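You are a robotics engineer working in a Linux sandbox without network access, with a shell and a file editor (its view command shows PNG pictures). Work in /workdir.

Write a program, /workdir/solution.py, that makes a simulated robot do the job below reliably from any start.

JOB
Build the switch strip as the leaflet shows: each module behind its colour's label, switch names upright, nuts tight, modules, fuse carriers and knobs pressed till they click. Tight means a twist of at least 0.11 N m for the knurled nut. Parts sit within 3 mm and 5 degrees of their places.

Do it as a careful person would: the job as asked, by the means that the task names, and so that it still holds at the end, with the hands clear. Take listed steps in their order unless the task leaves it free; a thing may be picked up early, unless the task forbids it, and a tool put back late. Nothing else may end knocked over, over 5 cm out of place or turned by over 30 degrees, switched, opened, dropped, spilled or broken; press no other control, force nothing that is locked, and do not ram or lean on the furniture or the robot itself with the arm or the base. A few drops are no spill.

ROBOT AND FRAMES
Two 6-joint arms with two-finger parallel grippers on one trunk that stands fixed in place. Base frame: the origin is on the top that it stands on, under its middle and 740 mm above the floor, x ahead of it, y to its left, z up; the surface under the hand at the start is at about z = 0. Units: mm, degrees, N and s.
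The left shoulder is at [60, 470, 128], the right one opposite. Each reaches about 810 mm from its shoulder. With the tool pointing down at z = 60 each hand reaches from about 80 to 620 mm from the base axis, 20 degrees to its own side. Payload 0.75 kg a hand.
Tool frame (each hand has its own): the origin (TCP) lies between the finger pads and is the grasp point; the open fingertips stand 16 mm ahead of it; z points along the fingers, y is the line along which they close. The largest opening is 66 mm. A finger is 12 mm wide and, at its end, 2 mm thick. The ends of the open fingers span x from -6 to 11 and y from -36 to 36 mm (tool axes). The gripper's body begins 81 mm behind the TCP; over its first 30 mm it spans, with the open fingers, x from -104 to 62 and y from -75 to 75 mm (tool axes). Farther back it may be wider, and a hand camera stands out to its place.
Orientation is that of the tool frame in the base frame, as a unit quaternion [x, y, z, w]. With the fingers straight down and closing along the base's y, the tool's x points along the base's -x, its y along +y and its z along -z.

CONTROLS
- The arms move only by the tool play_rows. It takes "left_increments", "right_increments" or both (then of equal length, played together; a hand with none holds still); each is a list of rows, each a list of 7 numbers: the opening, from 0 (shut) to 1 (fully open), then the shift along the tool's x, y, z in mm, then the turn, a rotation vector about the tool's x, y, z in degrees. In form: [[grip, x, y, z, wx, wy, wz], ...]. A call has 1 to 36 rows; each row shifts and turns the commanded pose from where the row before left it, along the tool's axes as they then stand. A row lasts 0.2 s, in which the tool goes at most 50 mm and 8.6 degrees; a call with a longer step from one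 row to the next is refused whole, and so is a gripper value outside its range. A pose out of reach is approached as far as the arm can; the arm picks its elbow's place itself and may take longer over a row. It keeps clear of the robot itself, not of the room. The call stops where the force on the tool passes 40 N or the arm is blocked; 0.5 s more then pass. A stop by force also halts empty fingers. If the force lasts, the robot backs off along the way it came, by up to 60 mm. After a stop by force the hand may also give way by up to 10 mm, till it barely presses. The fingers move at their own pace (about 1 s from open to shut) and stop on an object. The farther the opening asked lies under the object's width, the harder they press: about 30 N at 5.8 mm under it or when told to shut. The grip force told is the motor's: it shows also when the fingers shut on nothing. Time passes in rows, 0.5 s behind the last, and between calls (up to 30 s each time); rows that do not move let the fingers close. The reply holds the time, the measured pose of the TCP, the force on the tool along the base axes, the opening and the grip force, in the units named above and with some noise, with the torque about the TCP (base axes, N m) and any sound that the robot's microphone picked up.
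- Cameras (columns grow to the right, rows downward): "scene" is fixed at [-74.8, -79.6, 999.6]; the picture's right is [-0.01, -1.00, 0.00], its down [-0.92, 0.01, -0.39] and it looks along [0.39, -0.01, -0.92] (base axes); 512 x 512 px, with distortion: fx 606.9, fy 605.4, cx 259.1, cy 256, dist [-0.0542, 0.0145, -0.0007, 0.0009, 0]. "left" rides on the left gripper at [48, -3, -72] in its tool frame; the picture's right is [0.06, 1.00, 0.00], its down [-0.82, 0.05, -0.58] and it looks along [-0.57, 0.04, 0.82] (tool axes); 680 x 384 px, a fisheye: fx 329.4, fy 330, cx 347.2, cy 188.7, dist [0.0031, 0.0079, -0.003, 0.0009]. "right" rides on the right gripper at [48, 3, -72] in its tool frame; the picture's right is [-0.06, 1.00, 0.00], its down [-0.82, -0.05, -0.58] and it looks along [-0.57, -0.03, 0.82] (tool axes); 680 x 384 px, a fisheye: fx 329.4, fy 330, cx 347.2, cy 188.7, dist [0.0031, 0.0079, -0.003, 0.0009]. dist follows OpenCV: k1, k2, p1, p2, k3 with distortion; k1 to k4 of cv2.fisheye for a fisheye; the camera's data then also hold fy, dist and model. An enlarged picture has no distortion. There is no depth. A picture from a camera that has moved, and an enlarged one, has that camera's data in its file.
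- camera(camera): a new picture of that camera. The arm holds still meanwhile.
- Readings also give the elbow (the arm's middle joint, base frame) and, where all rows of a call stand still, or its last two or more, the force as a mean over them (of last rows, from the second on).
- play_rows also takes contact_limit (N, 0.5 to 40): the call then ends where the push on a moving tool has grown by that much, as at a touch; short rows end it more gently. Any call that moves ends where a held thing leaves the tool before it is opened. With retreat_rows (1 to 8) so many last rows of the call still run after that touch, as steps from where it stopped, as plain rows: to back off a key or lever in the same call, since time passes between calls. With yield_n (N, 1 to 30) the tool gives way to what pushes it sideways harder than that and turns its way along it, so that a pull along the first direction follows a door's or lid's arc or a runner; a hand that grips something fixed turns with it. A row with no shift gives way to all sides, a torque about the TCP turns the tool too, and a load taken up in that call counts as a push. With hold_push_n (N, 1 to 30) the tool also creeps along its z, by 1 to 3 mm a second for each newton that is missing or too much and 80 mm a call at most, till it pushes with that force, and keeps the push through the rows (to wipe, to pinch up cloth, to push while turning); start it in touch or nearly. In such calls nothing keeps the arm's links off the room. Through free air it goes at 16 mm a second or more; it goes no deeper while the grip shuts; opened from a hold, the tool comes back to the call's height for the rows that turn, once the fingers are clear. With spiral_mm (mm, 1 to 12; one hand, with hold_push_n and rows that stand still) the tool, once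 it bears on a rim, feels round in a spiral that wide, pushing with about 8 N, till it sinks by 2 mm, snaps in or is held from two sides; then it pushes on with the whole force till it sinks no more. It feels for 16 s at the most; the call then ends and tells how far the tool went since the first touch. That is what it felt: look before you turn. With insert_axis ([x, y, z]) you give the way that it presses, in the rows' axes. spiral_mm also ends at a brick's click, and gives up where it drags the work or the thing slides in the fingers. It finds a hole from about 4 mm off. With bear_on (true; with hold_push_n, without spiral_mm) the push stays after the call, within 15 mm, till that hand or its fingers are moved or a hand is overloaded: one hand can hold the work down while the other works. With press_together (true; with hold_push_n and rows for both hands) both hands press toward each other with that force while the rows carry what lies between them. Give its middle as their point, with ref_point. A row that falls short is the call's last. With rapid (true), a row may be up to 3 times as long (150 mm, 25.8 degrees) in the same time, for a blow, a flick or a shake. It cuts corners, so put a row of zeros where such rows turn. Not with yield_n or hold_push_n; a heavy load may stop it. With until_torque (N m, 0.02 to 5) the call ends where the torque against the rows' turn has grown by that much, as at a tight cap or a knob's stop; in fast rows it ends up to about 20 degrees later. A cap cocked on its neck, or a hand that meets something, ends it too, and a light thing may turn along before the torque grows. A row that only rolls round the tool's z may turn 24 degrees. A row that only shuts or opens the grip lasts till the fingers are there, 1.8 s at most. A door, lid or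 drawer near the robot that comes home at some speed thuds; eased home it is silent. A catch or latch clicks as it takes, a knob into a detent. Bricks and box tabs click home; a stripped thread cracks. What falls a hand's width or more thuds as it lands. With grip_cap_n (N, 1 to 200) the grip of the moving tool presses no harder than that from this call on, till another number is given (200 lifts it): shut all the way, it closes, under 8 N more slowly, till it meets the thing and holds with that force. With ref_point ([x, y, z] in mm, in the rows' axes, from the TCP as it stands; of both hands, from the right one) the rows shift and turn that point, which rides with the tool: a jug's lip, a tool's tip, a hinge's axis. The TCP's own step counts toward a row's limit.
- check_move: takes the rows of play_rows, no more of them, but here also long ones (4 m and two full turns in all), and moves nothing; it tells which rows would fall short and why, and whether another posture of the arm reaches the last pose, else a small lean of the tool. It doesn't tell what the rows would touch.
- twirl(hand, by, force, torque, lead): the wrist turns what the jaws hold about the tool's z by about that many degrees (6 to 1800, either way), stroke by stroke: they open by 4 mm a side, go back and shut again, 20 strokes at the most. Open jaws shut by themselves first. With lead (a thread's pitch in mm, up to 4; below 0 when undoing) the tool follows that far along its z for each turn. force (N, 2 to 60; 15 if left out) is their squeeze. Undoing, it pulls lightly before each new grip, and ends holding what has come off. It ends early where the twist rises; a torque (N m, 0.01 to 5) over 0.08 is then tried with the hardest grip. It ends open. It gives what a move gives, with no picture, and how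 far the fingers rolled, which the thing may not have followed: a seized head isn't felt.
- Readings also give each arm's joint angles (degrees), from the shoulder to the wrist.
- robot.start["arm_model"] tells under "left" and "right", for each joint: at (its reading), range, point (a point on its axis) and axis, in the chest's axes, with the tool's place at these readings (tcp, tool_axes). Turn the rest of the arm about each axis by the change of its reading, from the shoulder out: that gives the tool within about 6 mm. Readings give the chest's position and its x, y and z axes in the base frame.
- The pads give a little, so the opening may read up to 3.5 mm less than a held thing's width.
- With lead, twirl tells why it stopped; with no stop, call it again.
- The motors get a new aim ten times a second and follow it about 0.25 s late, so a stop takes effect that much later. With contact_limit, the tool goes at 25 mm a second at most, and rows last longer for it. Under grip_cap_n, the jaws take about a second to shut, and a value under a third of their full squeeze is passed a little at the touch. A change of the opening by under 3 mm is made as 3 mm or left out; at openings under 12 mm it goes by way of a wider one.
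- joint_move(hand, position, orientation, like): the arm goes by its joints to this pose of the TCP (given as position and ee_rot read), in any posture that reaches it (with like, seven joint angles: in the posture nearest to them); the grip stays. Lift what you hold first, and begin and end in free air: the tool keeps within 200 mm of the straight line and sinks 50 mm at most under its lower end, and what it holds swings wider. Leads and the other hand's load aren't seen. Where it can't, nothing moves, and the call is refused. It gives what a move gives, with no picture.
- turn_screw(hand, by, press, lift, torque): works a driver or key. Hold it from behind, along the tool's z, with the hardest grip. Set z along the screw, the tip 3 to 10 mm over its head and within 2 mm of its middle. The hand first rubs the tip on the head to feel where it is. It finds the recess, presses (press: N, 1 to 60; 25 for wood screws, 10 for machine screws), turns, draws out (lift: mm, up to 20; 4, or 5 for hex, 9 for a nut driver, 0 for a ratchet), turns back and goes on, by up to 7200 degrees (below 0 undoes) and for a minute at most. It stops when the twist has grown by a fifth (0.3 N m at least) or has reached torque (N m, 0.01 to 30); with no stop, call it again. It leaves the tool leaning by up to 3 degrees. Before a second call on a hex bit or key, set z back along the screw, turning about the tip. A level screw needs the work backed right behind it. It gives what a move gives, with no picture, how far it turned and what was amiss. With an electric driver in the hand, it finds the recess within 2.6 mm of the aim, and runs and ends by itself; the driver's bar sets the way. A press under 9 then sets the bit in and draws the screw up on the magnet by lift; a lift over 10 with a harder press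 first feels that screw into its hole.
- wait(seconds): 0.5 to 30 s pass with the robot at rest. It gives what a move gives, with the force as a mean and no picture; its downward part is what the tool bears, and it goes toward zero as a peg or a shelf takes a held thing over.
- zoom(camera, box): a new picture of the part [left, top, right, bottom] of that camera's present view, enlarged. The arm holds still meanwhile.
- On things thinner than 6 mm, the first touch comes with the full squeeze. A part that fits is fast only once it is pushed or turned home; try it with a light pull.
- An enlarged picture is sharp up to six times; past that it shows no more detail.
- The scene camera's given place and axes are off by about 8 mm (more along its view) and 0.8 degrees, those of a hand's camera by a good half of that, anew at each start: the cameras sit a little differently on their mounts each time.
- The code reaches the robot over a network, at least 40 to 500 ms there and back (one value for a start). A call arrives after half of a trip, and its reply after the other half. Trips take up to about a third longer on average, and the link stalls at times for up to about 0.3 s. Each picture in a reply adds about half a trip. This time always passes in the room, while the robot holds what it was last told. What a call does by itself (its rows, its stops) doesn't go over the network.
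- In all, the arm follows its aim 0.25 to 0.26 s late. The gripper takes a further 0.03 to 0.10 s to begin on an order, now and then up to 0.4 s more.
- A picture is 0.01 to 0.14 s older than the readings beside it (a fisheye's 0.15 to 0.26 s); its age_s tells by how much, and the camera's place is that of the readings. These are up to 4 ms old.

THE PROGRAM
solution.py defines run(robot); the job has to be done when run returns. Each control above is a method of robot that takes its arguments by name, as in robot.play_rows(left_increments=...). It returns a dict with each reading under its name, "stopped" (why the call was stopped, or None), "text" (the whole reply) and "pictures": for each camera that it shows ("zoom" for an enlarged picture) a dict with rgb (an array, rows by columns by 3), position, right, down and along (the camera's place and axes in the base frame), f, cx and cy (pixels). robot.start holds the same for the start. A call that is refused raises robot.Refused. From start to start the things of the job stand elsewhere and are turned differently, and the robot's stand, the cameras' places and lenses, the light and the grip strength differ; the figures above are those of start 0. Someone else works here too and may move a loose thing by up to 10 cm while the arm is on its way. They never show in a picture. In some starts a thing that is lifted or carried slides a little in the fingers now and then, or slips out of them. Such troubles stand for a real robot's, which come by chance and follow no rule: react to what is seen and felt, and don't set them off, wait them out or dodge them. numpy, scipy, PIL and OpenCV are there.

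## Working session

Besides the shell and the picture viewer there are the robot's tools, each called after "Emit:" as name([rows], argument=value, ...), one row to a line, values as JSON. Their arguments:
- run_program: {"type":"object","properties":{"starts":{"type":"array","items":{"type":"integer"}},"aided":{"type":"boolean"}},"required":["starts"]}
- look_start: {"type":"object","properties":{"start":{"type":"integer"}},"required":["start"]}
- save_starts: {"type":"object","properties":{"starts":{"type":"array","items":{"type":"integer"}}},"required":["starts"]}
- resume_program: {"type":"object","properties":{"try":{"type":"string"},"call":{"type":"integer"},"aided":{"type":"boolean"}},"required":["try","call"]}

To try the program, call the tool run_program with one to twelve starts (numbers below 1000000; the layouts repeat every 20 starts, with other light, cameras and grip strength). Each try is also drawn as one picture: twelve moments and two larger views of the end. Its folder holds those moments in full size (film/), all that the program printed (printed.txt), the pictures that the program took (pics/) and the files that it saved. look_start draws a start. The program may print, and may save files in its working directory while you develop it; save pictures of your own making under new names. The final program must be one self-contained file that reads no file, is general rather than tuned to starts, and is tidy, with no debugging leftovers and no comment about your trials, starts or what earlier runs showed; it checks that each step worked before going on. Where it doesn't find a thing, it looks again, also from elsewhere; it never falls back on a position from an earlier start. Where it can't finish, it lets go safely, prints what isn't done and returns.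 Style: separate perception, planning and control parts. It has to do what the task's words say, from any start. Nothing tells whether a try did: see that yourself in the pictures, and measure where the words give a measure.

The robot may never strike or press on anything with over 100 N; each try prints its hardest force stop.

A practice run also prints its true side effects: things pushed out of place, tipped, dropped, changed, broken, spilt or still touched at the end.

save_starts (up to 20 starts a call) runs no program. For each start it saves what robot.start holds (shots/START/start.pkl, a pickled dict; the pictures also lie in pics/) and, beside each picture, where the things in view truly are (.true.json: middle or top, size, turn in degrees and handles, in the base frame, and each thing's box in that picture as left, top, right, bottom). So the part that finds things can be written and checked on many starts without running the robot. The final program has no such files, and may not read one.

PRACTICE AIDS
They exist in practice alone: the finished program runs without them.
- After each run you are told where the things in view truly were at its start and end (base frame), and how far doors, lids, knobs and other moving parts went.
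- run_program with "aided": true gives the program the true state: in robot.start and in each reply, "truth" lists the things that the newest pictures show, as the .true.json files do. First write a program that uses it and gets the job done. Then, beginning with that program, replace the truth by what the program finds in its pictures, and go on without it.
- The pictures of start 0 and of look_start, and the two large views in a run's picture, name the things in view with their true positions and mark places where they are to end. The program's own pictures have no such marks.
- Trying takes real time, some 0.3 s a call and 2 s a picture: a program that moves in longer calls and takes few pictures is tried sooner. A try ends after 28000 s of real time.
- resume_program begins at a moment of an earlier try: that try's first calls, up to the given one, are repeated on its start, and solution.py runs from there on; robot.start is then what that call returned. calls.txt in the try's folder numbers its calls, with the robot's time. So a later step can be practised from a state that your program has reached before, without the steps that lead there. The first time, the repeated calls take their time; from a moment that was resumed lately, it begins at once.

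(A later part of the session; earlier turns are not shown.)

```bash
cd /workdir && cat src/d_arm.py src/e_plan.py
```

```text
# ======================================================================================================
# The arm's model
# ======================================================================================================

JOINTS = [0, 1, 3, 4, 5, 6]


class Kinematics:
    """Waist, shoulder, elbow and a three-axis wrist. Angles count about +z or +y of the upright arm."""

    def __init__(self, model, chest):
        points = np.array(model["point"])[JOINTS]
        axes = np.array(model["axis"])[JOINTS]
        side = np.sign(axes[0, 2])
        self.signs = np.array([side, 1, 1, side, 1, side])
        self.limits = np.sort(np.array(model["range"])[JOINTS] * self.signs[:, None], axis=1) * DEG
        self.shoulder = points[1] + np.round(chest)
        angles = self.angles(model["at"])
        upper = (points[2] - points[1]) @ turn(Z * angles[0]) @ turn(Y * angles[1])
        self.upper = upper * (1, 0, 1)
        self.forearm = norm(points[4] - points[2])
        self.hand = norm(np.array(model["tcp"]) - points[4])

    def angles(self, reading):
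        return np.array(reading)[JOINTS] * self.signs * DEG

    def chain(self, angles):
        """Tool pose, and a point on each joint's axis with that axis. Takes a stack of postures too."""
        angles = np.asarray(angles)
        rotation = np.eye(3)
        point = np.broadcast_to(self.shoulder, angles.shape[:-1] + (3,))
        links = (0 * Z, self.upper, 0 * Z, self.forearm * Z, 0 * Z, self.hand * Z)
        points, axes = [], []
        for joint, (axis, link) in enumerate(zip((Z, Y, Y, Z, Y, Z), links)):
            rotation = rotation @ turn(angles[..., joint, None] * axis)
            points.append(point)
            axes.append(rotation @ axis)
            point = point + rotation @ link
        return pose(rotation, point), np.stack(points, -2), np.stack(axes, -2)

    def forward(self, angles):
        return self.chain(angles)[0]

    def backward(self, tool):
        """The elbow-up posture for a tool pose, or a stack of them; NaN where it is out of reach."""
        x, y, z = np.moveaxis(tool[..., :3, 3] - self.hand * tool[..., :3, 2] - self.shoulder, -1, 0)
        radius, upper = np.hypot(x, y), norm(self.upper)
        span, crook = np.hypot(radius, z), np.arctan2(self.upper[0], self.upper[2])
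        cosine = (span ** 2 - upper ** 2 - self.forearm ** 2) / (2 * upper * self.forearm)
        bend = np.arccos(np.clip(cosine, -1, 1))
        lean = np.arctan2(radius, z) - np.arctan2(self.forearm * np.sin(bend), upper + self.forearm * np.cos(bend))
        waist = np.arctan2(y, x)
        forearm = turn(np.multiply.outer(waist, Z)) @ turn(np.multiply.outer(lean + bend, Y))
        wrist = np.swapaxes(forearm, -1, -2) @ tool[..., :3, :3]
        angles = np.stack([waist, lean - crook, bend + crook,
                           np.arctan2(wrist[..., 1, 2], wrist[..., 0, 2]),
                           np.arccos(np.clip(wrist[..., 2, 2], -1, 1)),
                           np.arctan2(wrist[..., 2, 1], -wrist[..., 2, 0])], -1)
        return np.where(cosine[..., None] < 1, angles, np.nan)


class ArmModel:
    """Where an arm and its camera truly are for given motor angles."""

    # Prior spread of the unknowns: zero error of each joint, shift and turn of the arm's foot and of the camera.
    SPREAD = np.r_[np.array([1.2, 0.5, 0.5, 3, 3, 3]) * DEG, 3, 3, 2, np.array([0.4, 0.4, 0.01]) * DEG,
                   4, 4, 7, np.full(3, 0.35 * DEG)]

    def __init__(self, kinematics, stated_mount):
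        self.kinematics = kinematics
        self.stated_mount = stated_mount
        self.errors = np.zeros(len(self.SPREAD))

    @property
    def mount(self):
        """Pose of the camera in the tool frame."""
        return nudge(self.stated_mount, self.errors[12:])

    @property
    def foot(self):
        """Carries poses of the arm as it is read to where they truly are."""
        shoulder = shift(*self.kinematics.shoulder)
        return nudge(shoulder, self.errors[6:12]) @ inverse(shoulder)

    def tool(self, motors):
        return self.foot @ self.kinematics.forward(motors + self.errors[:6])

    def motors(self, tool):
        """Motor angles that put the tool at a pose, or at each of a stack; NaN where none do."""
        return self.kinematics.backward(inverse(self.foot) @ tool) - self.errors[:6]


class Calibration:
    """Least-squares estimate of both arms' errors and the frame's place from sightings of the frame."""

    PLACE_SPREAD = np.r_[100, 100, 0.01, 0.001 * DEG, 0.001 * DEG, 20 * DEG]
    ARM_NOISE = np.r_[0.2, 0.2, 0.2, np.full(3, 0.06 * DEG)]

    def __init__(self, models):
        self.models = list(models)
        self.level_guess = None
        self.place_error = np.zeros(6)
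        self.sightings = []

    @property
    def frame(self):
        return nudge(self.level_guess, self.place_error)

    def add_frame(self, model, motors, match):
        """match: the frame as fitted in a picture taken at these motor angles."""
        if self.level_guess is None:
            seen = model.tool(motors) @ model.mount @ match.seen
            self.level_guess = pose(about(Z, heading(seen)), (*seen[:2, 3], 0))
        carry = self._carry(inverse(match.seen))
        covariance = np.linalg.inv(match.information) + carry @ np.diag(self.ARM_NOISE ** 2) @ carry.T
        self.sightings.append((model, motors, match.seen, np.linalg.inv(covariance)))
        self._solve()

    @staticmethod
    def _carry(frame):
        """Turns a small motion given in the axes of frame into one in the axes that frame is given in."""
        rotation, position = frame[:3, :3], frame[:3, 3]
        return np.block([[rotation, np.cross(position, rotation.T).T], [np.zeros((3, 3)), rotation]])

    def _solve(self):
        size = len(ArmModel.SPREAD)
        prior = np.diag(np.concatenate([ArmModel.SPREAD] * len(self.models) + [self.PLACE_SPREAD]) ** -2.0)
        for _ in range(3):
            values = np.concatenate([model.errors for model in self.models] + [self.place_error])
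            normal, gradient = prior.copy(), -prior @ values
            for model, slopes, error, weight in self._equations():
                jacobian = np.zeros((6, len(values)))
                first = self.models.index(model) * size
                jacobian[:, first:first + size] = slopes
                jacobian[:, -6:] = -np.eye(6)
                weight = weight / max(1.0, np.sqrt(error @ weight @ error) / 5)
                normal += jacobian.T @ weight @ jacobian
                gradient += jacobian.T @ weight @ error
            values += np.linalg.solve(normal, gradient)
            for k, model in enumerate(self.models):
                model.errors = values[k * size:(k + 1) * size]
            self.place_error = values[-6:]

    def _equations(self):
        for model, motors, seen, weight in self.sightings:
            tool, points, axes = model.kinematics.chain(motors + model.errors[:6])
            back = inverse(tool @ model.mount @ seen)
            slopes = np.c_[self._carry(back) @ np.c_[np.cross(points, axes), axes].T,
                           self._carry(back @ shift(*model.kinematics.shoulder)), self._carry(inverse(seen))]
            yield model, slopes, offset(model.foot @ inverse(back), self.frame), weight


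# ======================================================================================================
# Planning
# ======================================================================================================

FULL_OPENING = 66.0
PLAY = 9.0          # how much wider than a part the fingers open to pass it
STAGING_COST = 3.0
SWERVE = np.array([15, 8, 12, 20, 12, 40]) * DEG


def hand_body():
    """Points on the gripper's body, its two cameras and the wrist, in the tool frame."""
    rail, camera = block(70, 154, -125, -81, x=-5), block(38, 50, -120, -66, x=47)
    back_camera = np.r_[block(0.1, 46, -125, -94, x=-104), block(0.1, 46, -150, -81, x=-40)]
    return np.vstack([skin(part, 15) for part in (rail, camera, back_camera, rings((45, -230), (45, -125), sides=8))])


HAND_BODY = hand_body()
FINGER = np.vstack([skin(piece.corners, spacing) for piece, spacing in zip(finger(1, 0), (4, 12))])


def finger_points(opening):
    spread = FINGER + Y * opening / 2
    return np.vstack([spread, spread * (1, -1, 1)])


class Terrain:
    """The height of all that a hand must keep clear of, mapped with a tight, a roomy and a wide margin."""

    CORNER, SIZE = np.array([-250, -850]), (1150, 1700)

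    def __init__(self, world, without=None):
        if world.leaflet is None:
            bodies = [block(2000, 2000, 0, 70), *self.tent(pose(about(Z, -90), (420, 0, 0)), 800)]
            bodies += [solid.corners for solid in World.ROBOT]
        else:
            bodies = self.tent(world.leaflet, 216) + [solid.corners for solid in world.fixtures()]
            readings = [thing.readings[0] for thing in world.things if thing is not without]
            bodies += [apply(one.pose, solid.corners) for one in readings for solid in one.kind.shape.solids]
        bodies.sort(key=lambda corners: corners[:, 2].max())
        self.tight, self.roomy, self.wide = (self._draw(bodies, margin) for margin in (1, 8, 22))
        # Someone may have moved a part to anywhere, so a long way passes over the whole table as over a part.
        self.cruise = np.maximum(self.roomy, 40)

    @staticmethod
    def tent(place, half_width):
        """The standing leaflet as a stack of slabs."""
        return [apply(place, block(2 * half_width, 242 - 0.86 * z, z, z + 10, y=115 + 0.057 * z))
                for z in range(0, 270, 10)]

    def _draw(self, bodies, margin):
        heights = np.zeros(self.SIZE, np.float32)
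        for corners in bodies:
            outline = cv2.convexHull((corners[:, 1::-1] - self.CORNER[::-1]).round().astype(np.int32))
            cv2.fillConvexPoly(heights, outline, float(corners[:, 2].max()))
            cv2.polylines(heights, [outline], True, float(corners[:, 2].max()), 2 * margin)
        return heights

    def under(self, heights, points):
        cells = np.clip((points[..., :2] - self.CORNER + 0.5).astype(int), 0, np.array(self.SIZE) - 1)
        return heights[cells[..., 0], cells[..., 1]]

    def clearance(self, heights, frames, points):
        """For each of a stack of frames, the least height above the map of points that ride with it."""
        least = [np.zeros(0)]
        for first in range(0, len(frames), 500):
            placed = apply(frames[first:first + 500].astype(np.float32), points.astype(np.float32))
            least.append((placed[..., 2] - self.under(heights, placed)).min(1))
        return np.concatenate(least)

    def headroom(self, tools, load=None, cruising=False):
        """Clearance of a travelling hand, whatever its opening, with its load."""
        points = [HAND_BODY, finger_points(FULL_OPENING)[::3], finger_points(20)[::3]] + ([load.points] if load else [])
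        return self.clearance(self.cruise if cruising else self.roomy, tools, np.vstack(points))


@dataclass(eq=False)
class Grasp:
    tool: np.ndarray    # the tool's pose in the part's frame
    width: float
    fits: bool          # whether the part can go into its seat when it is held like this

    def holds(self, opening):
        return -4.5 < opening - self.width < 2.5


@dataclass(eq=False)
class Load:
    """A part in a hand."""
    kind: Kind
    grasp: Grasp
    held: np.ndarray    # the part's pose in the tool frame
    reading: Reading    # how it was found on the table

    @property
    def points(self):
        return apply(self.held, self.kind.skin)


@dataclass(eq=False)
class Move:
    """Take a part from its source with an arm and a grasp, and bring it to a target: its seat, or the table."""
    arm: "Arm"
    grasp: Grasp
    source: np.ndarray
    target: np.ndarray
    is_final: bool
    cost: float


def grasps_of(kind):
    """Pinches across the part's length or width, at every pitch about the closing line."""
    grasps = []
    for yaw, pitch in itertools.product((0, 90, 180, 270), np.arange(-180, 180, 7.5)):
        lengthwise, height = yaw % 180 == 0, kind.collar if pitch == 0 else kind.waist
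        width = kind.size[1] if lengthwise else kind.size[0]
        if kind is FASCIA and not lengthwise:
            # Through two windows, round the bars on either side of the middle one.
            width, height = 37.4, 8
            if abs(pitch) > 25:
                continue
        # A nut is held on the wrist's axis, to be turned about it.
        pinch = shift(z=PINCH[2, 3]) if kind is NUT and pitch == 0 else PINCH
        tool = pose(about(Z, yaw) @ about(Y, pitch) @ DOWN, Z * height) @ inverse(pinch)
        grasps.append(Grasp(tool, width, pitch == 0 and (lengthwise or kind.is_round)))
    return grasps


def alike(kind, place, named=False):
    """The poses that cannot be told from a part's pose; a name on it, if that counts, leaves just one."""
    yaws = np.arange(0, 360, 15) if kind.is_round else (0,) if named else (0, 180)
    return place @ pose(about(Z, yaws))


def strain(motors):
    """How close postures come to a joint's end, a stretched elbow or a straight wrist; inf if too close."""
    low, high = np.array([-160, -75, 27, -165, 20, -165]), np.array([160, 66, 165, 165, 113, 165])
    room = np.minimum(motors / DEG - low, high - motors / DEG)
    cost = (np.maximum(1 - room / (20, 10, 35, 20, 15, 20), 0) ** 2) @ (1.5, 1.5, 8, 1.5, 1.5, 1.5)
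    return np.where((room > 0).all(-1), cost, np.inf)


def hold_costs(arm, terrain, grasps, places):
    """How awkward it is for an arm to hold a part, for each grasp (rows) at each place (columns)."""
    costs = np.full((len(grasps), len(places)), np.inf)
    holds = np.array([grasp.tool for grasp in grasps])
    pointing, closing = (holds[:, :3, axis] @ places[:, 2, :3].T for axis in (2, 1))
    rows, columns = np.nonzero((pointing < -0.48) & (np.abs(closing) < 0.2))
    if len(rows) == 0:
        return costs
    tools = places[columns] @ holds[rows]
    cost = strain(arm.model.motors(tools)) + 1.5 * (1 + tools[:, 2, 2])
    cost += 0.5 * strain(arm.model.motors(shift(z=45) @ tools))
    alive = np.isfinite(cost)
    room = terrain.clearance(terrain.roomy, tools[alive], HAND_BODY)
    cost[alive] += np.where(room > 7, np.maximum(1 - room / 25, 0), np.inf)
    alive = np.isfinite(cost)
    above, fingers = shift(z=70) @ tools[alive], finger_points(FULL_OPENING)[::5]
    cost[alive] += np.where(terrain.clearance(terrain.roomy, above, fingers) > 10, 0, np.inf)
    # A hold that only just fits is lost as soon as the part lies a little differently.
    cost[alive] += 1.5 * (terrain.clearance(terrain.wide, above, np.vstack([HAND_BODY[::2], fingers])) < 0)
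    widths = np.array([grasp.width for grasp in grasps])[rows]
    for width in set(widths):
        chosen = np.isfinite(cost) & (widths == width)
        points = finger_points(width + PLAY)
        cost[chosen] += np.where(terrain.clearance(terrain.tight, tools[chosen], points) > 0.4, 0, np.inf)
        cost[chosen] += terrain.clearance(terrain.roomy, tools[chosen], points) < 0.4
    costs[rows, columns] = cost
    return costs


def staging_places(terrain, kind, source):
    """Free places on the table where a part can be put down: upright, as it lies, or on its side if it is upside down."""
    rests, spacing = [np.eye(3)] + [source[:3, :3]] * (not upright(source)), 45
    if source[2, 2] < -0.9:
        rests, spacing = rests + [about(axis, 90) for axis in (X, -X, Y, -Y)], 80
    near = source[:2, 3] + np.array(list(itertools.product(range(-50, 51, spacing // 2 + 3), repeat=2)))
    spots = np.vstack([near, list(itertools.product(range(90, 500, spacing), range(-450, 451, spacing)))])
    spots = pose(position=np.c_[spots, np.zeros(len(spots))])
    yaws = heading(source) + np.array([-10, -5, 0, 5, 10]) if kind is FASCIA else np.arange(0, 360, 30)
    rests = pose(about(Z, yaws))[:, None] @ np.array([kind.resting(rest) for rest in rests])
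    places = (spots[:, None] @ rests.reshape(-1, 4, 4)).reshape(-1, 4, 4)
    shadow = (kind.skin - kind.size * Z / 2) * (1 + 10 / kind.size.max()) + kind.size * Z / 2
    return places[~terrain.under(terrain.roomy, apply(places, shadow)).any(1)]


def plan_move(arms, terrain, kind, source, seat, shunned=()):
    """The first move on the cheapest way to a seat; further moves stand the part up, turn it or pass it on."""
    grasps = grasps_of(kind)
    sources = alike(kind, source, named=True)[:6]
    goals = alike(kind, seat, named=kind in (SWITCH, CARRIER))

    def table(holds, places):
        """Costs of the chosen holds (arms by grasps) at places."""
        costs = np.full(holds.shape + (len(places),), np.inf)
        for arm, chosen, rows in zip(arms, holds, costs):
            if chosen.any():
                rows[chosen] = hold_costs(arm, terrain, list(itertools.compress(grasps, chosen)), places)
        return costs

    def cheapest(ends, targets, is_final):
        totals = first + ends.min(2)
        side, index = np.unravel_index(totals.argmin(), totals.shape)
        return Move(arms[side], grasps[index], sources[taking[side, index].argmin()],
                    targets[ends[side, index].argmin()], is_final, totals.min())

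    every = np.ones((len(arms), len(grasps)), bool)
    taking = table(every, sources)
    first = taking.min(2) + [[2.0 * sum(move.arm is arm and np.allclose(move.grasp.tool, grasp.tool, atol=0.2)
                                        for move in shunned) for grasp in grasps] for arm in arms]
    ends = table(every & [grasp.fits for grasp in grasps], goals)
    best = cheapest(ends, goals, True)
    places = staging_places(terrain, kind, source)
    detour = STAGING_COST + 0.002 * norm(places[:, :3, 3] - source[:3, 3])
    for depth in (1, 2, 3):
        if best.cost < STAGING_COST * depth + 1.5 or len(places) == 0:
            break
        onward = ends.min(2)
        resting = (table(np.isfinite(onward), places) + onward[..., None]).min((0, 1)) + detour
        useful = places[np.isfinite(resting)]
        if len(useful) == 0:
            break
        ends = table(np.isfinite(first), useful) + resting[np.isfinite(resting)]
        best = min(best, cheapest(ends, useful, False), key=lambda move: move.cost)
        if best.cost > STAGING_COST * (depth + 1) + 1.5:
            ends = table(every, useful) + resting[np.isfinite(resting)]
    return best if np.isfinite(best.cost) else None


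def plan_put_back(arm, terrain):
    """A free place on the table for the part in a hand, to lie as it lay before."""
    load = arm.load
    places = staging_places(terrain, load.kind, load.reading.pose)
    costs = hold_costs(arm, terrain, [load.grasp], places)[0] + 0.004 * norm(places[:, :3, 3] - load.reading.middle)
    return places[costs.argmin()] if np.isfinite(costs).any() else load.reading.pose


def plan_strokes(arms, terrain, place):
    """The arm that turns a nut best, the tool's pose where a stroke begins, and the last joint's angle at its end."""
    tool = place @ next(grasp.tool for grasp in grasps_of(NUT) if grasp.fits)
    arm = min(arms, key=lambda one: np.nan_to_num(strain(one.model.motors(tool) * (1, 1, 1, 1, 1, 0))))
    postures = np.tile(arm.model.motors(tool), (31, 1))
    postures[:, 5] = np.linspace(-150, 150, 31) * DEG
    free = terrain.clearance(terrain.roomy, arm.model.tool(postures), HAND_BODY) > 10
    stroke = max(np.split(postures, np.flatnonzero(~free)), key=len)[1:]
    return arm, arm.model.tool(stroke[0]), stroke[-1, 5]


def plan_look(arm, terrain, aim, distance, yaw=None, lean=(18, 0), yaw_scale=30):
    """Cost and posture for looking at a point from a distance, along a line that the fingers leave free.

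    The tool is turned about as far as yaw and lean (about its y and x) say; a lean of 18 looks straight down.
    """
    yaws = np.arange(-180, 180, 15) if yaw is None else yaw + np.arange(-60, 61, 15)
    options = np.array(list(itertools.product(yaws, range(-30, 31, 10), range(-30, 31, 10), (0, -25, 35))), float)
    rotations = (about(Z, options[:, 0]) @ DOWN @ about(Y, lean[0] + options[:, 1]) @ about(X, lean[1] + options[:, 2]))
    mount = arm.model.mount
    rays = rotations @ mount[:3, :3] @ (0, -0.31, 0.95)
    tools = pose(rotations, aim - rays * (distance + options[:, 3:]) - rotations @ mount[:3, 3])
    postures = arm.model.motors(tools)
    options[:, 0] = 0 if yaw is None else options[:, 0] - yaw
    costs = strain(postures) + norm(options / (yaw_scale, 8, 8, 40)) + 0.15 * np.abs(postures - arm.motors).sum(1)
    costs[np.isnan(costs) | (rays[:, 2] > -0.7)] = np.inf
    alive = np.isfinite(costs)
    costs[alive] += np.where(terrain.headroom(tools[alive]) > 22, 0, np.inf)
    return costs.min(), postures[costs.argmin()]


def plan_rise(arm, terrain, tool):
    """The pose straight above a tool pose from which the hand is free to travel."""
    tools = pose(position=np.arange(15, 130, 5)[:, None] * Z) @ tool
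    tools = tools[arm.model.motors(tools)[:, 2] > 24 * DEG]
    return tools[np.minimum(terrain.headroom(tools, arm.load), 18).argmax()] if len(tools) else tool


def plan_sidestep(arm, terrain, tool):
    """The nearest pose at the height of a tool pose that is clear of anything tall beside it."""
    tools = pose(position=rings(*((radius, 0) for radius in (0, 12, 24, 40)), sides=8)) @ tool
    free = (terrain.headroom(tools, arm.load) > 5) & (arm.model.motors(tools)[:, 2] > 20 * DEG)
    return tools[free.argmax()]


def plan_route(arm, terrain, goal):
    """Postures to pass on the way to a goal, or None. The arm is raised at the shoulder as far as it has to be,
    and tucked in or swerved aside if that is not enough."""
    def room(*postures, cruising=False):
        path = np.vstack([np.linspace(a, b, int(np.abs(b - a).max() / (1.5 * DEG)) + 2)
                          for a, b in zip(postures, postures[1:])])
        return terrain.headroom(arm.model.tool(path), arm.load, cruising).min()

    def raised(end):
        """Postures above one end of the way, as far up as the hand gets freely, with their effort."""
        least = min(room(end, end) - 3, 8)
        postures = [(lift, end - np.eye(6)[1] * lift * DEG) for lift in (0, 5, 7.5, 10, 17, 28)]
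        return [(lift, high) for lift, high in postures if high[1] > -95 * DEG and room(end, high) >= least]

    start = arm.motors
    if np.abs(goal - start).max() < 12 * DEG and room(start, goal) > min(min(room(start, start), room(goal, goal)) - 2, 15):
        return [goal]
    tucked = [np.r_[posture[0], np.array([-15, 95, 0, 90, 0]) * DEG] for posture in (start, goal)]
    highs = list(itertools.product(raised(start), raised(goal)))
    options = [(first + last + extra, [high, *middle, higher]) for (first, high), (last, higher) in highs
               for extra, middle in ((0, []), (30, tucked[:1]), (30, tucked[1:]), (50, tucked))]
    chance = np.random.default_rng(0)
    for (first, high), (last, higher) in highs * (150 // len(highs)):
        via = high + (higher - high) * chance.choice((0, 0.5, 1)) + chance.normal(size=6) * SWERVE
        if min(first, last) > 0 and np.isfinite(strain(via)):
            options.append((200, [high, via, higher]))
    best = (-np.inf, None)
    for effort, postures in sorted(options, key=lambda option: option[0]):
        if best[0] > (28 if effort < 200 else 12):
            break
        best = max(best, (room(*postures, cruising=True), postures), key=lambda option: option[0])
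    return best[1] + [goal] if best[0] > 5 else None
```

```bash
cd /workdir && sed -n 1,330p src/f_control.py
```

```text
# ======================================================================================================
# Control
# ======================================================================================================

class Interrupted(Exception):
    """A step did not go as planned; the job looks again and retries."""


class Arm:
    """One arm with its gripper and camera.

    A joint only moves once its command leads it by the width of its friction, so the arm keeps track of
    that lead and reverses it ahead of each change of direction.
    """

    STIFFNESS = np.array([1600, 2300, 2300]) / DEG     # of waist, shoulder and elbow, in N mm a radian

    def __init__(self, robot, side):
        self.robot, self.side, self.sign = robot, side, 1 if side == "left" else -1
        start = robot.start
        self.kinematics = Kinematics(start["arm_model"][side], start["chest position"])
        self.lead = np.zeros(6)
        self.grip = FULL_OPENING
        self.white = np.ones(3)
        self.sounds = ""
        self.load = None
        self._read(start)
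        self.lens = start["pictures"][side]
        self.model = ArmModel(self.kinematics, inverse(self.kinematics.forward(self.motors)) @ camera_pose(self.lens))

    @property
    def tool(self):
        return self.model.tool(self.motors)

    @property
    def camera(self):
        return self.tool @ self.model.mount

    def _read(self, reply):
        side = self.side
        self.reply = reply
        self.opening = reply[f"{side}_opening"]
        self.force = np.array(not reply.get("stopped") and reply.get(f"{side}_mean force") or reply[f"{side}_ft_force"])
        self.twist = reply[f"{side}_ft_torque"][2]
        self.sounds += str(reply.get("heard") or "")
        coarse = self.kinematics.angles(reply[f"{side}_joint angles"])
        tool, points, axes = self.kinematics.chain(coarse)
        # Joint angles come rounded to a millimetre's worth; the position's reading is ten times finer.
        slopes = np.cross(axes, tool[:3, 3] - points).T
        miss = np.array(reply[f"{side}_position"]) - tool[:3, 3]
        self.motors = coarse + slopes.T @ np.linalg.solve(slopes @ slopes.T + 1e4 * np.eye(3), miss)
        # The force is reckoned from the motors' torque, so it tells how far each command leads its joint.
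        torques = np.cross(axes[:3], points[4] - points[:3]) @ self.force
        self.felt_lead = -(torques - (0, norm(points[4, :2] - points[1, :2]), 120)) / self.STIFFNESS

    def friction(self, posture):
        """Half the width of each joint's dead band; the shoulder's grows with its load."""
        points = self.kinematics.chain(posture)[1]
        reach = norm(points[4, :2] - points[1, :2])
        return np.array([0.27, 0.00145 * reach, np.interp(reach, (450, 560), (0.42, 0.25)), 0.1, 0.08, 0.25]) * DEG

    def _call(self, control, **arguments):
        try:
            self._read(getattr(self.robot, control)(**arguments))
        except self.robot.Refused as refusal:
            raise Interrupted(f"refused: {refusal}") from refusal

    def rows(self, steps, **options):
        """Plays steps (mm and degrees along and about the tool's axes) as they are."""
        rows = [[self.grip / FULL_OPENING, *map(float, step)] for step in steps]
        self._call("play_rows", **{f"{self.side}_increments": rows}, **options)

    def _play(self, commands, **options):
        """Sends commanded postures as rows, the first one counted from the command that stands."""
        while len(commands):
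            standing = self.motors + self.lead
            gap = offset(*self.kinematics.forward([standing, commands[0]]))
            count = int(max(norm(gap[:3]) / 45, norm(gap[3:]) / (8 * DEG))) + 1
            batch, commands = np.split(np.vstack([np.linspace(standing, commands[0], count + 1), commands[1:]]), [37])
            poses = self.kinematics.forward(batch)
            self.rows([offset(a, b) / (1, 1, 1, DEG, DEG, DEG) for a, b in zip(poses, poses[1:])], **options)
            self.lead = batch[-1] - self.motors
            if self.reply["stopped"]:
                self._feel_lead()
                raise Interrupted(self.reply["stopped"])

    def follow(self, postures, rest=2, **options):
        """Moves through postures, one to a row, and rests for some rows at the last."""
        before = anchor = self.motors
        commands, lead, sense = [], self.lead, np.zeros(6)
        for posture in postures:
            friction = self.friction(posture)
            moving = np.abs(posture - anchor) > 0.02 * DEG
            sense = np.where(moving, np.sign(posture - anchor), sense)
            lead = np.where(moving, sense * friction, lead)
            anchor = np.where(moving, posture, anchor)
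            commands.append(posture + lead)
        self._play(np.array(commands + commands[-1:] * rest), **options)
        followed = sense * (self.motors - before) > 0.1 * DEG
        reckoned = np.where(followed, sense * friction, np.clip(self.lead, -friction, friction))
        trust = 1.0 if np.abs(self.motors - before).max() > 10 * DEG else np.array([0.2, 0.7, 0.7])
        self.lead = np.r_[trust * self.felt_lead + (1 - trust) * np.r_[reckoned[0], self.lead[1:3]], reckoned[3:]]

    def posture(self, tool):
        motors = self.model.motors(tool)
        if np.isnan(motors).any():
            raise Interrupted("out of reach")
        return motors

    def swing(self, stops, pace=30.0):
        """Moves all joints evenly from one posture to the next."""
        postures = [self.motors]
        for stop in stops:
            probe = self.kinematics.forward(np.linspace(postures[-1], stop, 13))
            steps = np.array([offset(a, b) for a, b in zip(probe, probe[1:])])
            count = 12 * max(norm(steps[:, :3]).max() / pace, norm(steps[:, 3:]).max() / (6.5 * DEG))
            if count > 0.01:
                postures += [*np.linspace(postures[-1], stop, int(count) + 2)[1:], stop]
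        self.follow(postures, rest=1)

    def line(self, *tools, pace=12.0, **options):
        """Moves the tool straight from pose to pose, by at most pace mm a row."""
        path = [self.tool]
        for tool in tools:
            step = offset(path[-1], tool)
            path += [*between(path[-1], tool, int(max(norm(step[:3]) / pace, norm(step[3:]) / (6 * DEG))) + 1)]
        postures = self.model.motors(np.array(path))[1:-1]
        self.follow([*postures[~np.isnan(postures).any(1)], self.posture(path[-1])], **options)

    def settle(self, tool, point, within, level, angle, tries=10):
        """Corrects by the readings until a point that rides with the tool is where a pose close by puts it."""
        owed = np.zeros(3)
        for attempt in range(tries):
            miss = offset(self.tool @ shift(*point), tool @ shift(*point)) / (1 + attempt / tries)
            way = tool[:3, :3] @ miss[:3]
            if norm(miss[3:]) > angle * DEG:
                self.line(tool)
            elif norm(way[:2]) > within or abs(way[2]) > level:
                before = self.motors
                frame, points, axes = self.kinematics.chain(before + self.model.errors[:6])
                slopes = np.cross(axes[:3], apply(frame, point) - points[:3])
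                step = np.linalg.solve(slopes.T, way)
                step = np.where(np.abs(step) * norm(slopes) > 0.3, step, 0)
                # A joint that a load kept from stirring at the last try is asked for that much more.
                step += np.where(owed * step > 0, owed, 0)
                self.follow([before + np.r_[step, 0, 0, 0]])
                stuck = (np.abs(self.motors - before)[:3] < 0.2 * np.abs(step)) & (abs(way[2]) > level)
                owed = np.where(stuck, np.clip(step, -0.4 * DEG, 0.4 * DEG), 0)
            else:
                return
        if norm(way[:2]) > 3 or abs(way[2]) > level + 2:
            raise Interrupted("the hand does not come to its place")

        self.grip = float(np.clip(opening, 0, FULL_OPENING))
        self.rows(np.zeros((1, 6)))

    def _feel_lead(self):
        self.lead = np.r_[self.felt_lead, 0, 0, 0]

    def bear_down(self, force):
        """Loads shoulder and elbow so that the fingers press straight down on what they touch."""
        tool, points, axes = self.kinematics.chain(self.motors)
        torques = np.cross(axes[:3], tool[:3, 3] - points[:3]) @ -Z * force
        lead = np.r_[torques / self.STIFFNESS, 0, 0, 0] + self.friction(self.motors) * (0, 1, 1, 0, 0, 0) * (force > 0)
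        count = int(np.abs(lead - self.lead).max() / (0.6 * DEG)) + 1
        self._play(self.motors + np.vstack([np.linspace(self.lead, lead, count + 1)[1:], lead, lead]))

    def feel_in(self, width):
        """Bears lightly along the fingers and feels round in a spiral until what they hold sinks into its hole."""
        self.rows(np.zeros((2, 6)), hold_push_n=3, spiral_mm=width)
        self._feel_lead()

    def roll(self, angle, pace, **options):
        """Turns the last joint to an angle, by at most pace degrees a row. Tells why it stopped short, if it did."""
        way = (angle - self.motors[5]) / DEG
        count = min(int(abs(way) / pace) + 1, 36)
        self.rows(np.tile((0, 0, 0, 0, 0, np.clip(way / count, -pace, pace)), (count, 1)), **options)
        self._feel_lead()
        return self.reply["stopped"] or ""

    def view(self, box, blockers=()):
        """An enlarged picture of a part of the camera's field."""
        picture = self.robot.zoom(camera=self.side, box=[int(round(edge)) for edge in box])["pictures"]["zoom"]
        fingers = [piece.placed(self.tool) for side in (-1, 1) for piece in finger(side, self.opening, 1.0)]
        return View(picture, self.camera, fingers + list(blockers), self.white)

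    def view_of(self, point, half_width, blockers=()):
        """An enlarged picture of what lies within half_width of a point."""
        lens, seen = self.lens, apply(inverse(self.camera), point)
        corners = (seen[:2] + half_width * np.array([[-1, -1], [1, -1], [-1, 1], [1, 1]])) / seen[2]
        radius = norm(corners)
        angle = np.arctan(radius)
        bent = angle * (1 + sum(k * angle ** (2 * n + 2) for n, k in enumerate(lens["dist"])))
        pixels = corners * (bent / radius)[:, None] * (lens["f"], lens["fy"]) + (lens["cx"], lens["cy"])
        size = np.array(lens["rgb"].shape[1::-1])
        return self.view(np.r_[np.clip(pixels.min(0), 0, size - 60), np.clip(pixels.max(0), 60, size)], blockers)


class Traffic:
    """Moves one arm at a time through free air, with the other one parked at its side."""

    def __init__(self, robot, world):
        self.world = world
        self.arms = [Arm(robot, side) for side in ("right", "left")]
        self.out = set(self.arms)

    def _go(self, arm, posture):
        route = plan_route(arm, Terrain(self.world), posture)
        if route is None:
            raise Interrupted("no free way")
        arm.swing(route, 22 if arm.load else 30)

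    def park(self, arm):
        if arm in self.out:
            arm.grip = FULL_OPENING
            self._go(arm, np.array([arm.sign * 3, -22, 108, 0, 94, 0]) * DEG)
            self.out.discard(arm)

    def travel(self, arm, posture):
        for other in self.out - {arm}:
            self.park(other)
        self.out.add(arm)
        self._go(arm, posture)

    def look(self, aim, distance, arms=None, **wish):
        """Brings the camera that does it best over a point, and gives its arm."""
        terrain, options = Terrain(self.world), []
        for arm in arms or self.arms:
            cost, posture = plan_look(arm, terrain, aim, distance, **wish)
            options.append((cost + 0.5 * (arm not in self.out), arm, posture))
        cost, arm, posture = min(options, key=lambda option: option[0])
        if not np.isfinite(cost):
            raise Interrupted("no place to look from")
        arm.grip = FULL_OPENING
        self.travel(arm, posture)
        return arm


class Lookout:
    """Takes the pictures from which the arms are calibrated and the world is known."""

    WIDE = (110, 0, 580, 300)

    def __init__(self, world, traffic):
        self.world, self.traffic = world, traffic
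        self.calibration = Calibration([arm.model for arm in traffic.arms])
        self.label_views = []

    def _sight_frame(self, arm, reach):
        """Adds a sighting of the frame, if it is found within reach (None: anywhere) of where it should be."""
        view = arm.view(self.WIDE)
        if reach is None:
            ranges = np.arange(200, 470, 4), np.arange(-320, 220, 4), np.arange(-108, -71, 3)
        else:
            frame, steps = self.calibration.frame, np.arange(-reach, reach + 1, 4)
            ranges = frame[0, 3] + steps, frame[1, 3] + steps, heading(frame) + np.arange(-6, 7, 3)
        match = find_long_part([view], FRAME, *ranges, (20, 20, 20, 5, 5, 5), 12 if reach != 20 else 5)[1]
        if match.support < 0.72 or match.count < 100:
            return False
        self.calibration.add_frame(arm.model, arm.motors, match)
        self.world.strip = self.calibration.frame
        arm.white = white_of(view, view.camera @ match.seen)
        return True

    def calibrate(self, arm):
        """Looks at the frame from all sides, which tells the errors of the arm's joints and camera."""
        for x, y in ((290, -80), (290, 40), (330, -200), (230, -80)):
            if self.world.strip is None:
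                self.traffic.travel(arm, arm.posture(pose(DOWN, (x, y, 270))))
                self._sight_frame(arm, None)
        if self.world.strip is None:
            raise Interrupted("the strip's frame is not in sight")
        side, count = arm.sign, 0
        for yaw, lean, along, distance in ((-45, (0, 0), 60, 250), (0, (0, 0), 70, 200), (-90, (0, 0), 60, 190),
                                           (-170, (10, 20), 80, 220), (70, (0, 0), 110, 190), (-60, (-25, 0), 60, 220),
                                           (-120, (0, 0), 90, 230), (30, (10, -15), 70, 230), (-20, (15, 10), 30, 240)):
            if count < 6:
                with contextlib.suppress(Interrupted):
                    self.traffic.look(apply(self.world.strip, (-side * along, 0, FRAME_TOP)), distance, [arm],
                                      yaw=side * yaw, lean=(lean[0], side * lean[1]))
                    count += self._sight_frame(arm, 20 if count else 48)
        if count < 4:
            raise Interrupted(f"the {arm.side} arm cannot be calibrated")
        self.traffic.look(apply(self.world.strip, (-side * 70, -28, 20)), 220, [arm], yaw=0, lean=(-25, 0))
        self.label_views.append(arm.view(self.WIDE))

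    def survey(self, arm):
        """Pictures of the arm's half of the table."""
        views = []
        for x in (428, 308, 188, 68):
            self.traffic.travel(arm, arm.posture(pose(DOWN, (x, 160 if arm.sign > 0 else -310, 260))))
            views.append(arm.view(self.WIDE))
        return views

    def open_up(self):
        """Calibrates the arms, reads the labels and finds the things on the table. Gives the leaflet's steps."""
        world, views = self.world, []
        for arm in self.traffic.arms:
            self.calibrate(arm)
            views.append(self.survey(arm))
        steps = leaflet_steps(read_labels(self.label_views, world.strip))
        world.seats = [seat for step in steps for seat in step]
        far, views = [view for side in views for view in side[:2]], [view for side in views for view in side]
        for view in views:
            view.block(world.blockers())
        view, match = find_long_part(far, LEAFLET, np.arange(420, 640, 4), np.arange(-400, 200, 6),
                                     np.arange(-114, -65, 2), (20, 20, 0.5, 2, 0.2, 5))
        note('leaflet', match.support, match.count)
        if match.support < 0.5:
            raise Interrupted("the leaflet is not in sight")
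        place = view.camera @ match.seen
        world.leaflet = pose(about(Z, heading(place)), place[:3, 3] * (1, 1, 0))
        self._find_fascia(far, np.arange(330, 540, 4), np.arange(-450, 250, 4), np.arange(-114, -65, 3))
        for view in views:
            view.block(world.blockers())
            world.absorb(find_things(view))
        return steps

    def _find_fascia(self, views, xs, ys, headings):
        view, match = find_long_part(views, FASCIA.shape, xs, ys, headings, (20, 20, 0.5, 0.2, 0.2, 5))
        note('fascia', match.support, match.count)
        if match.support < 0.65 or match.count < 120:
            return None
        thing = Thing([Reading(FASCIA, view.camera @ match.seen, match.support, {"brass": match.merit})])
        self.world.things.append(thing)
        return thing

    def _fascia_near(self, place, reach):
        arm = self.traffic.look(place[:3, 3], 300, yaw=heading(place) + 90)
```

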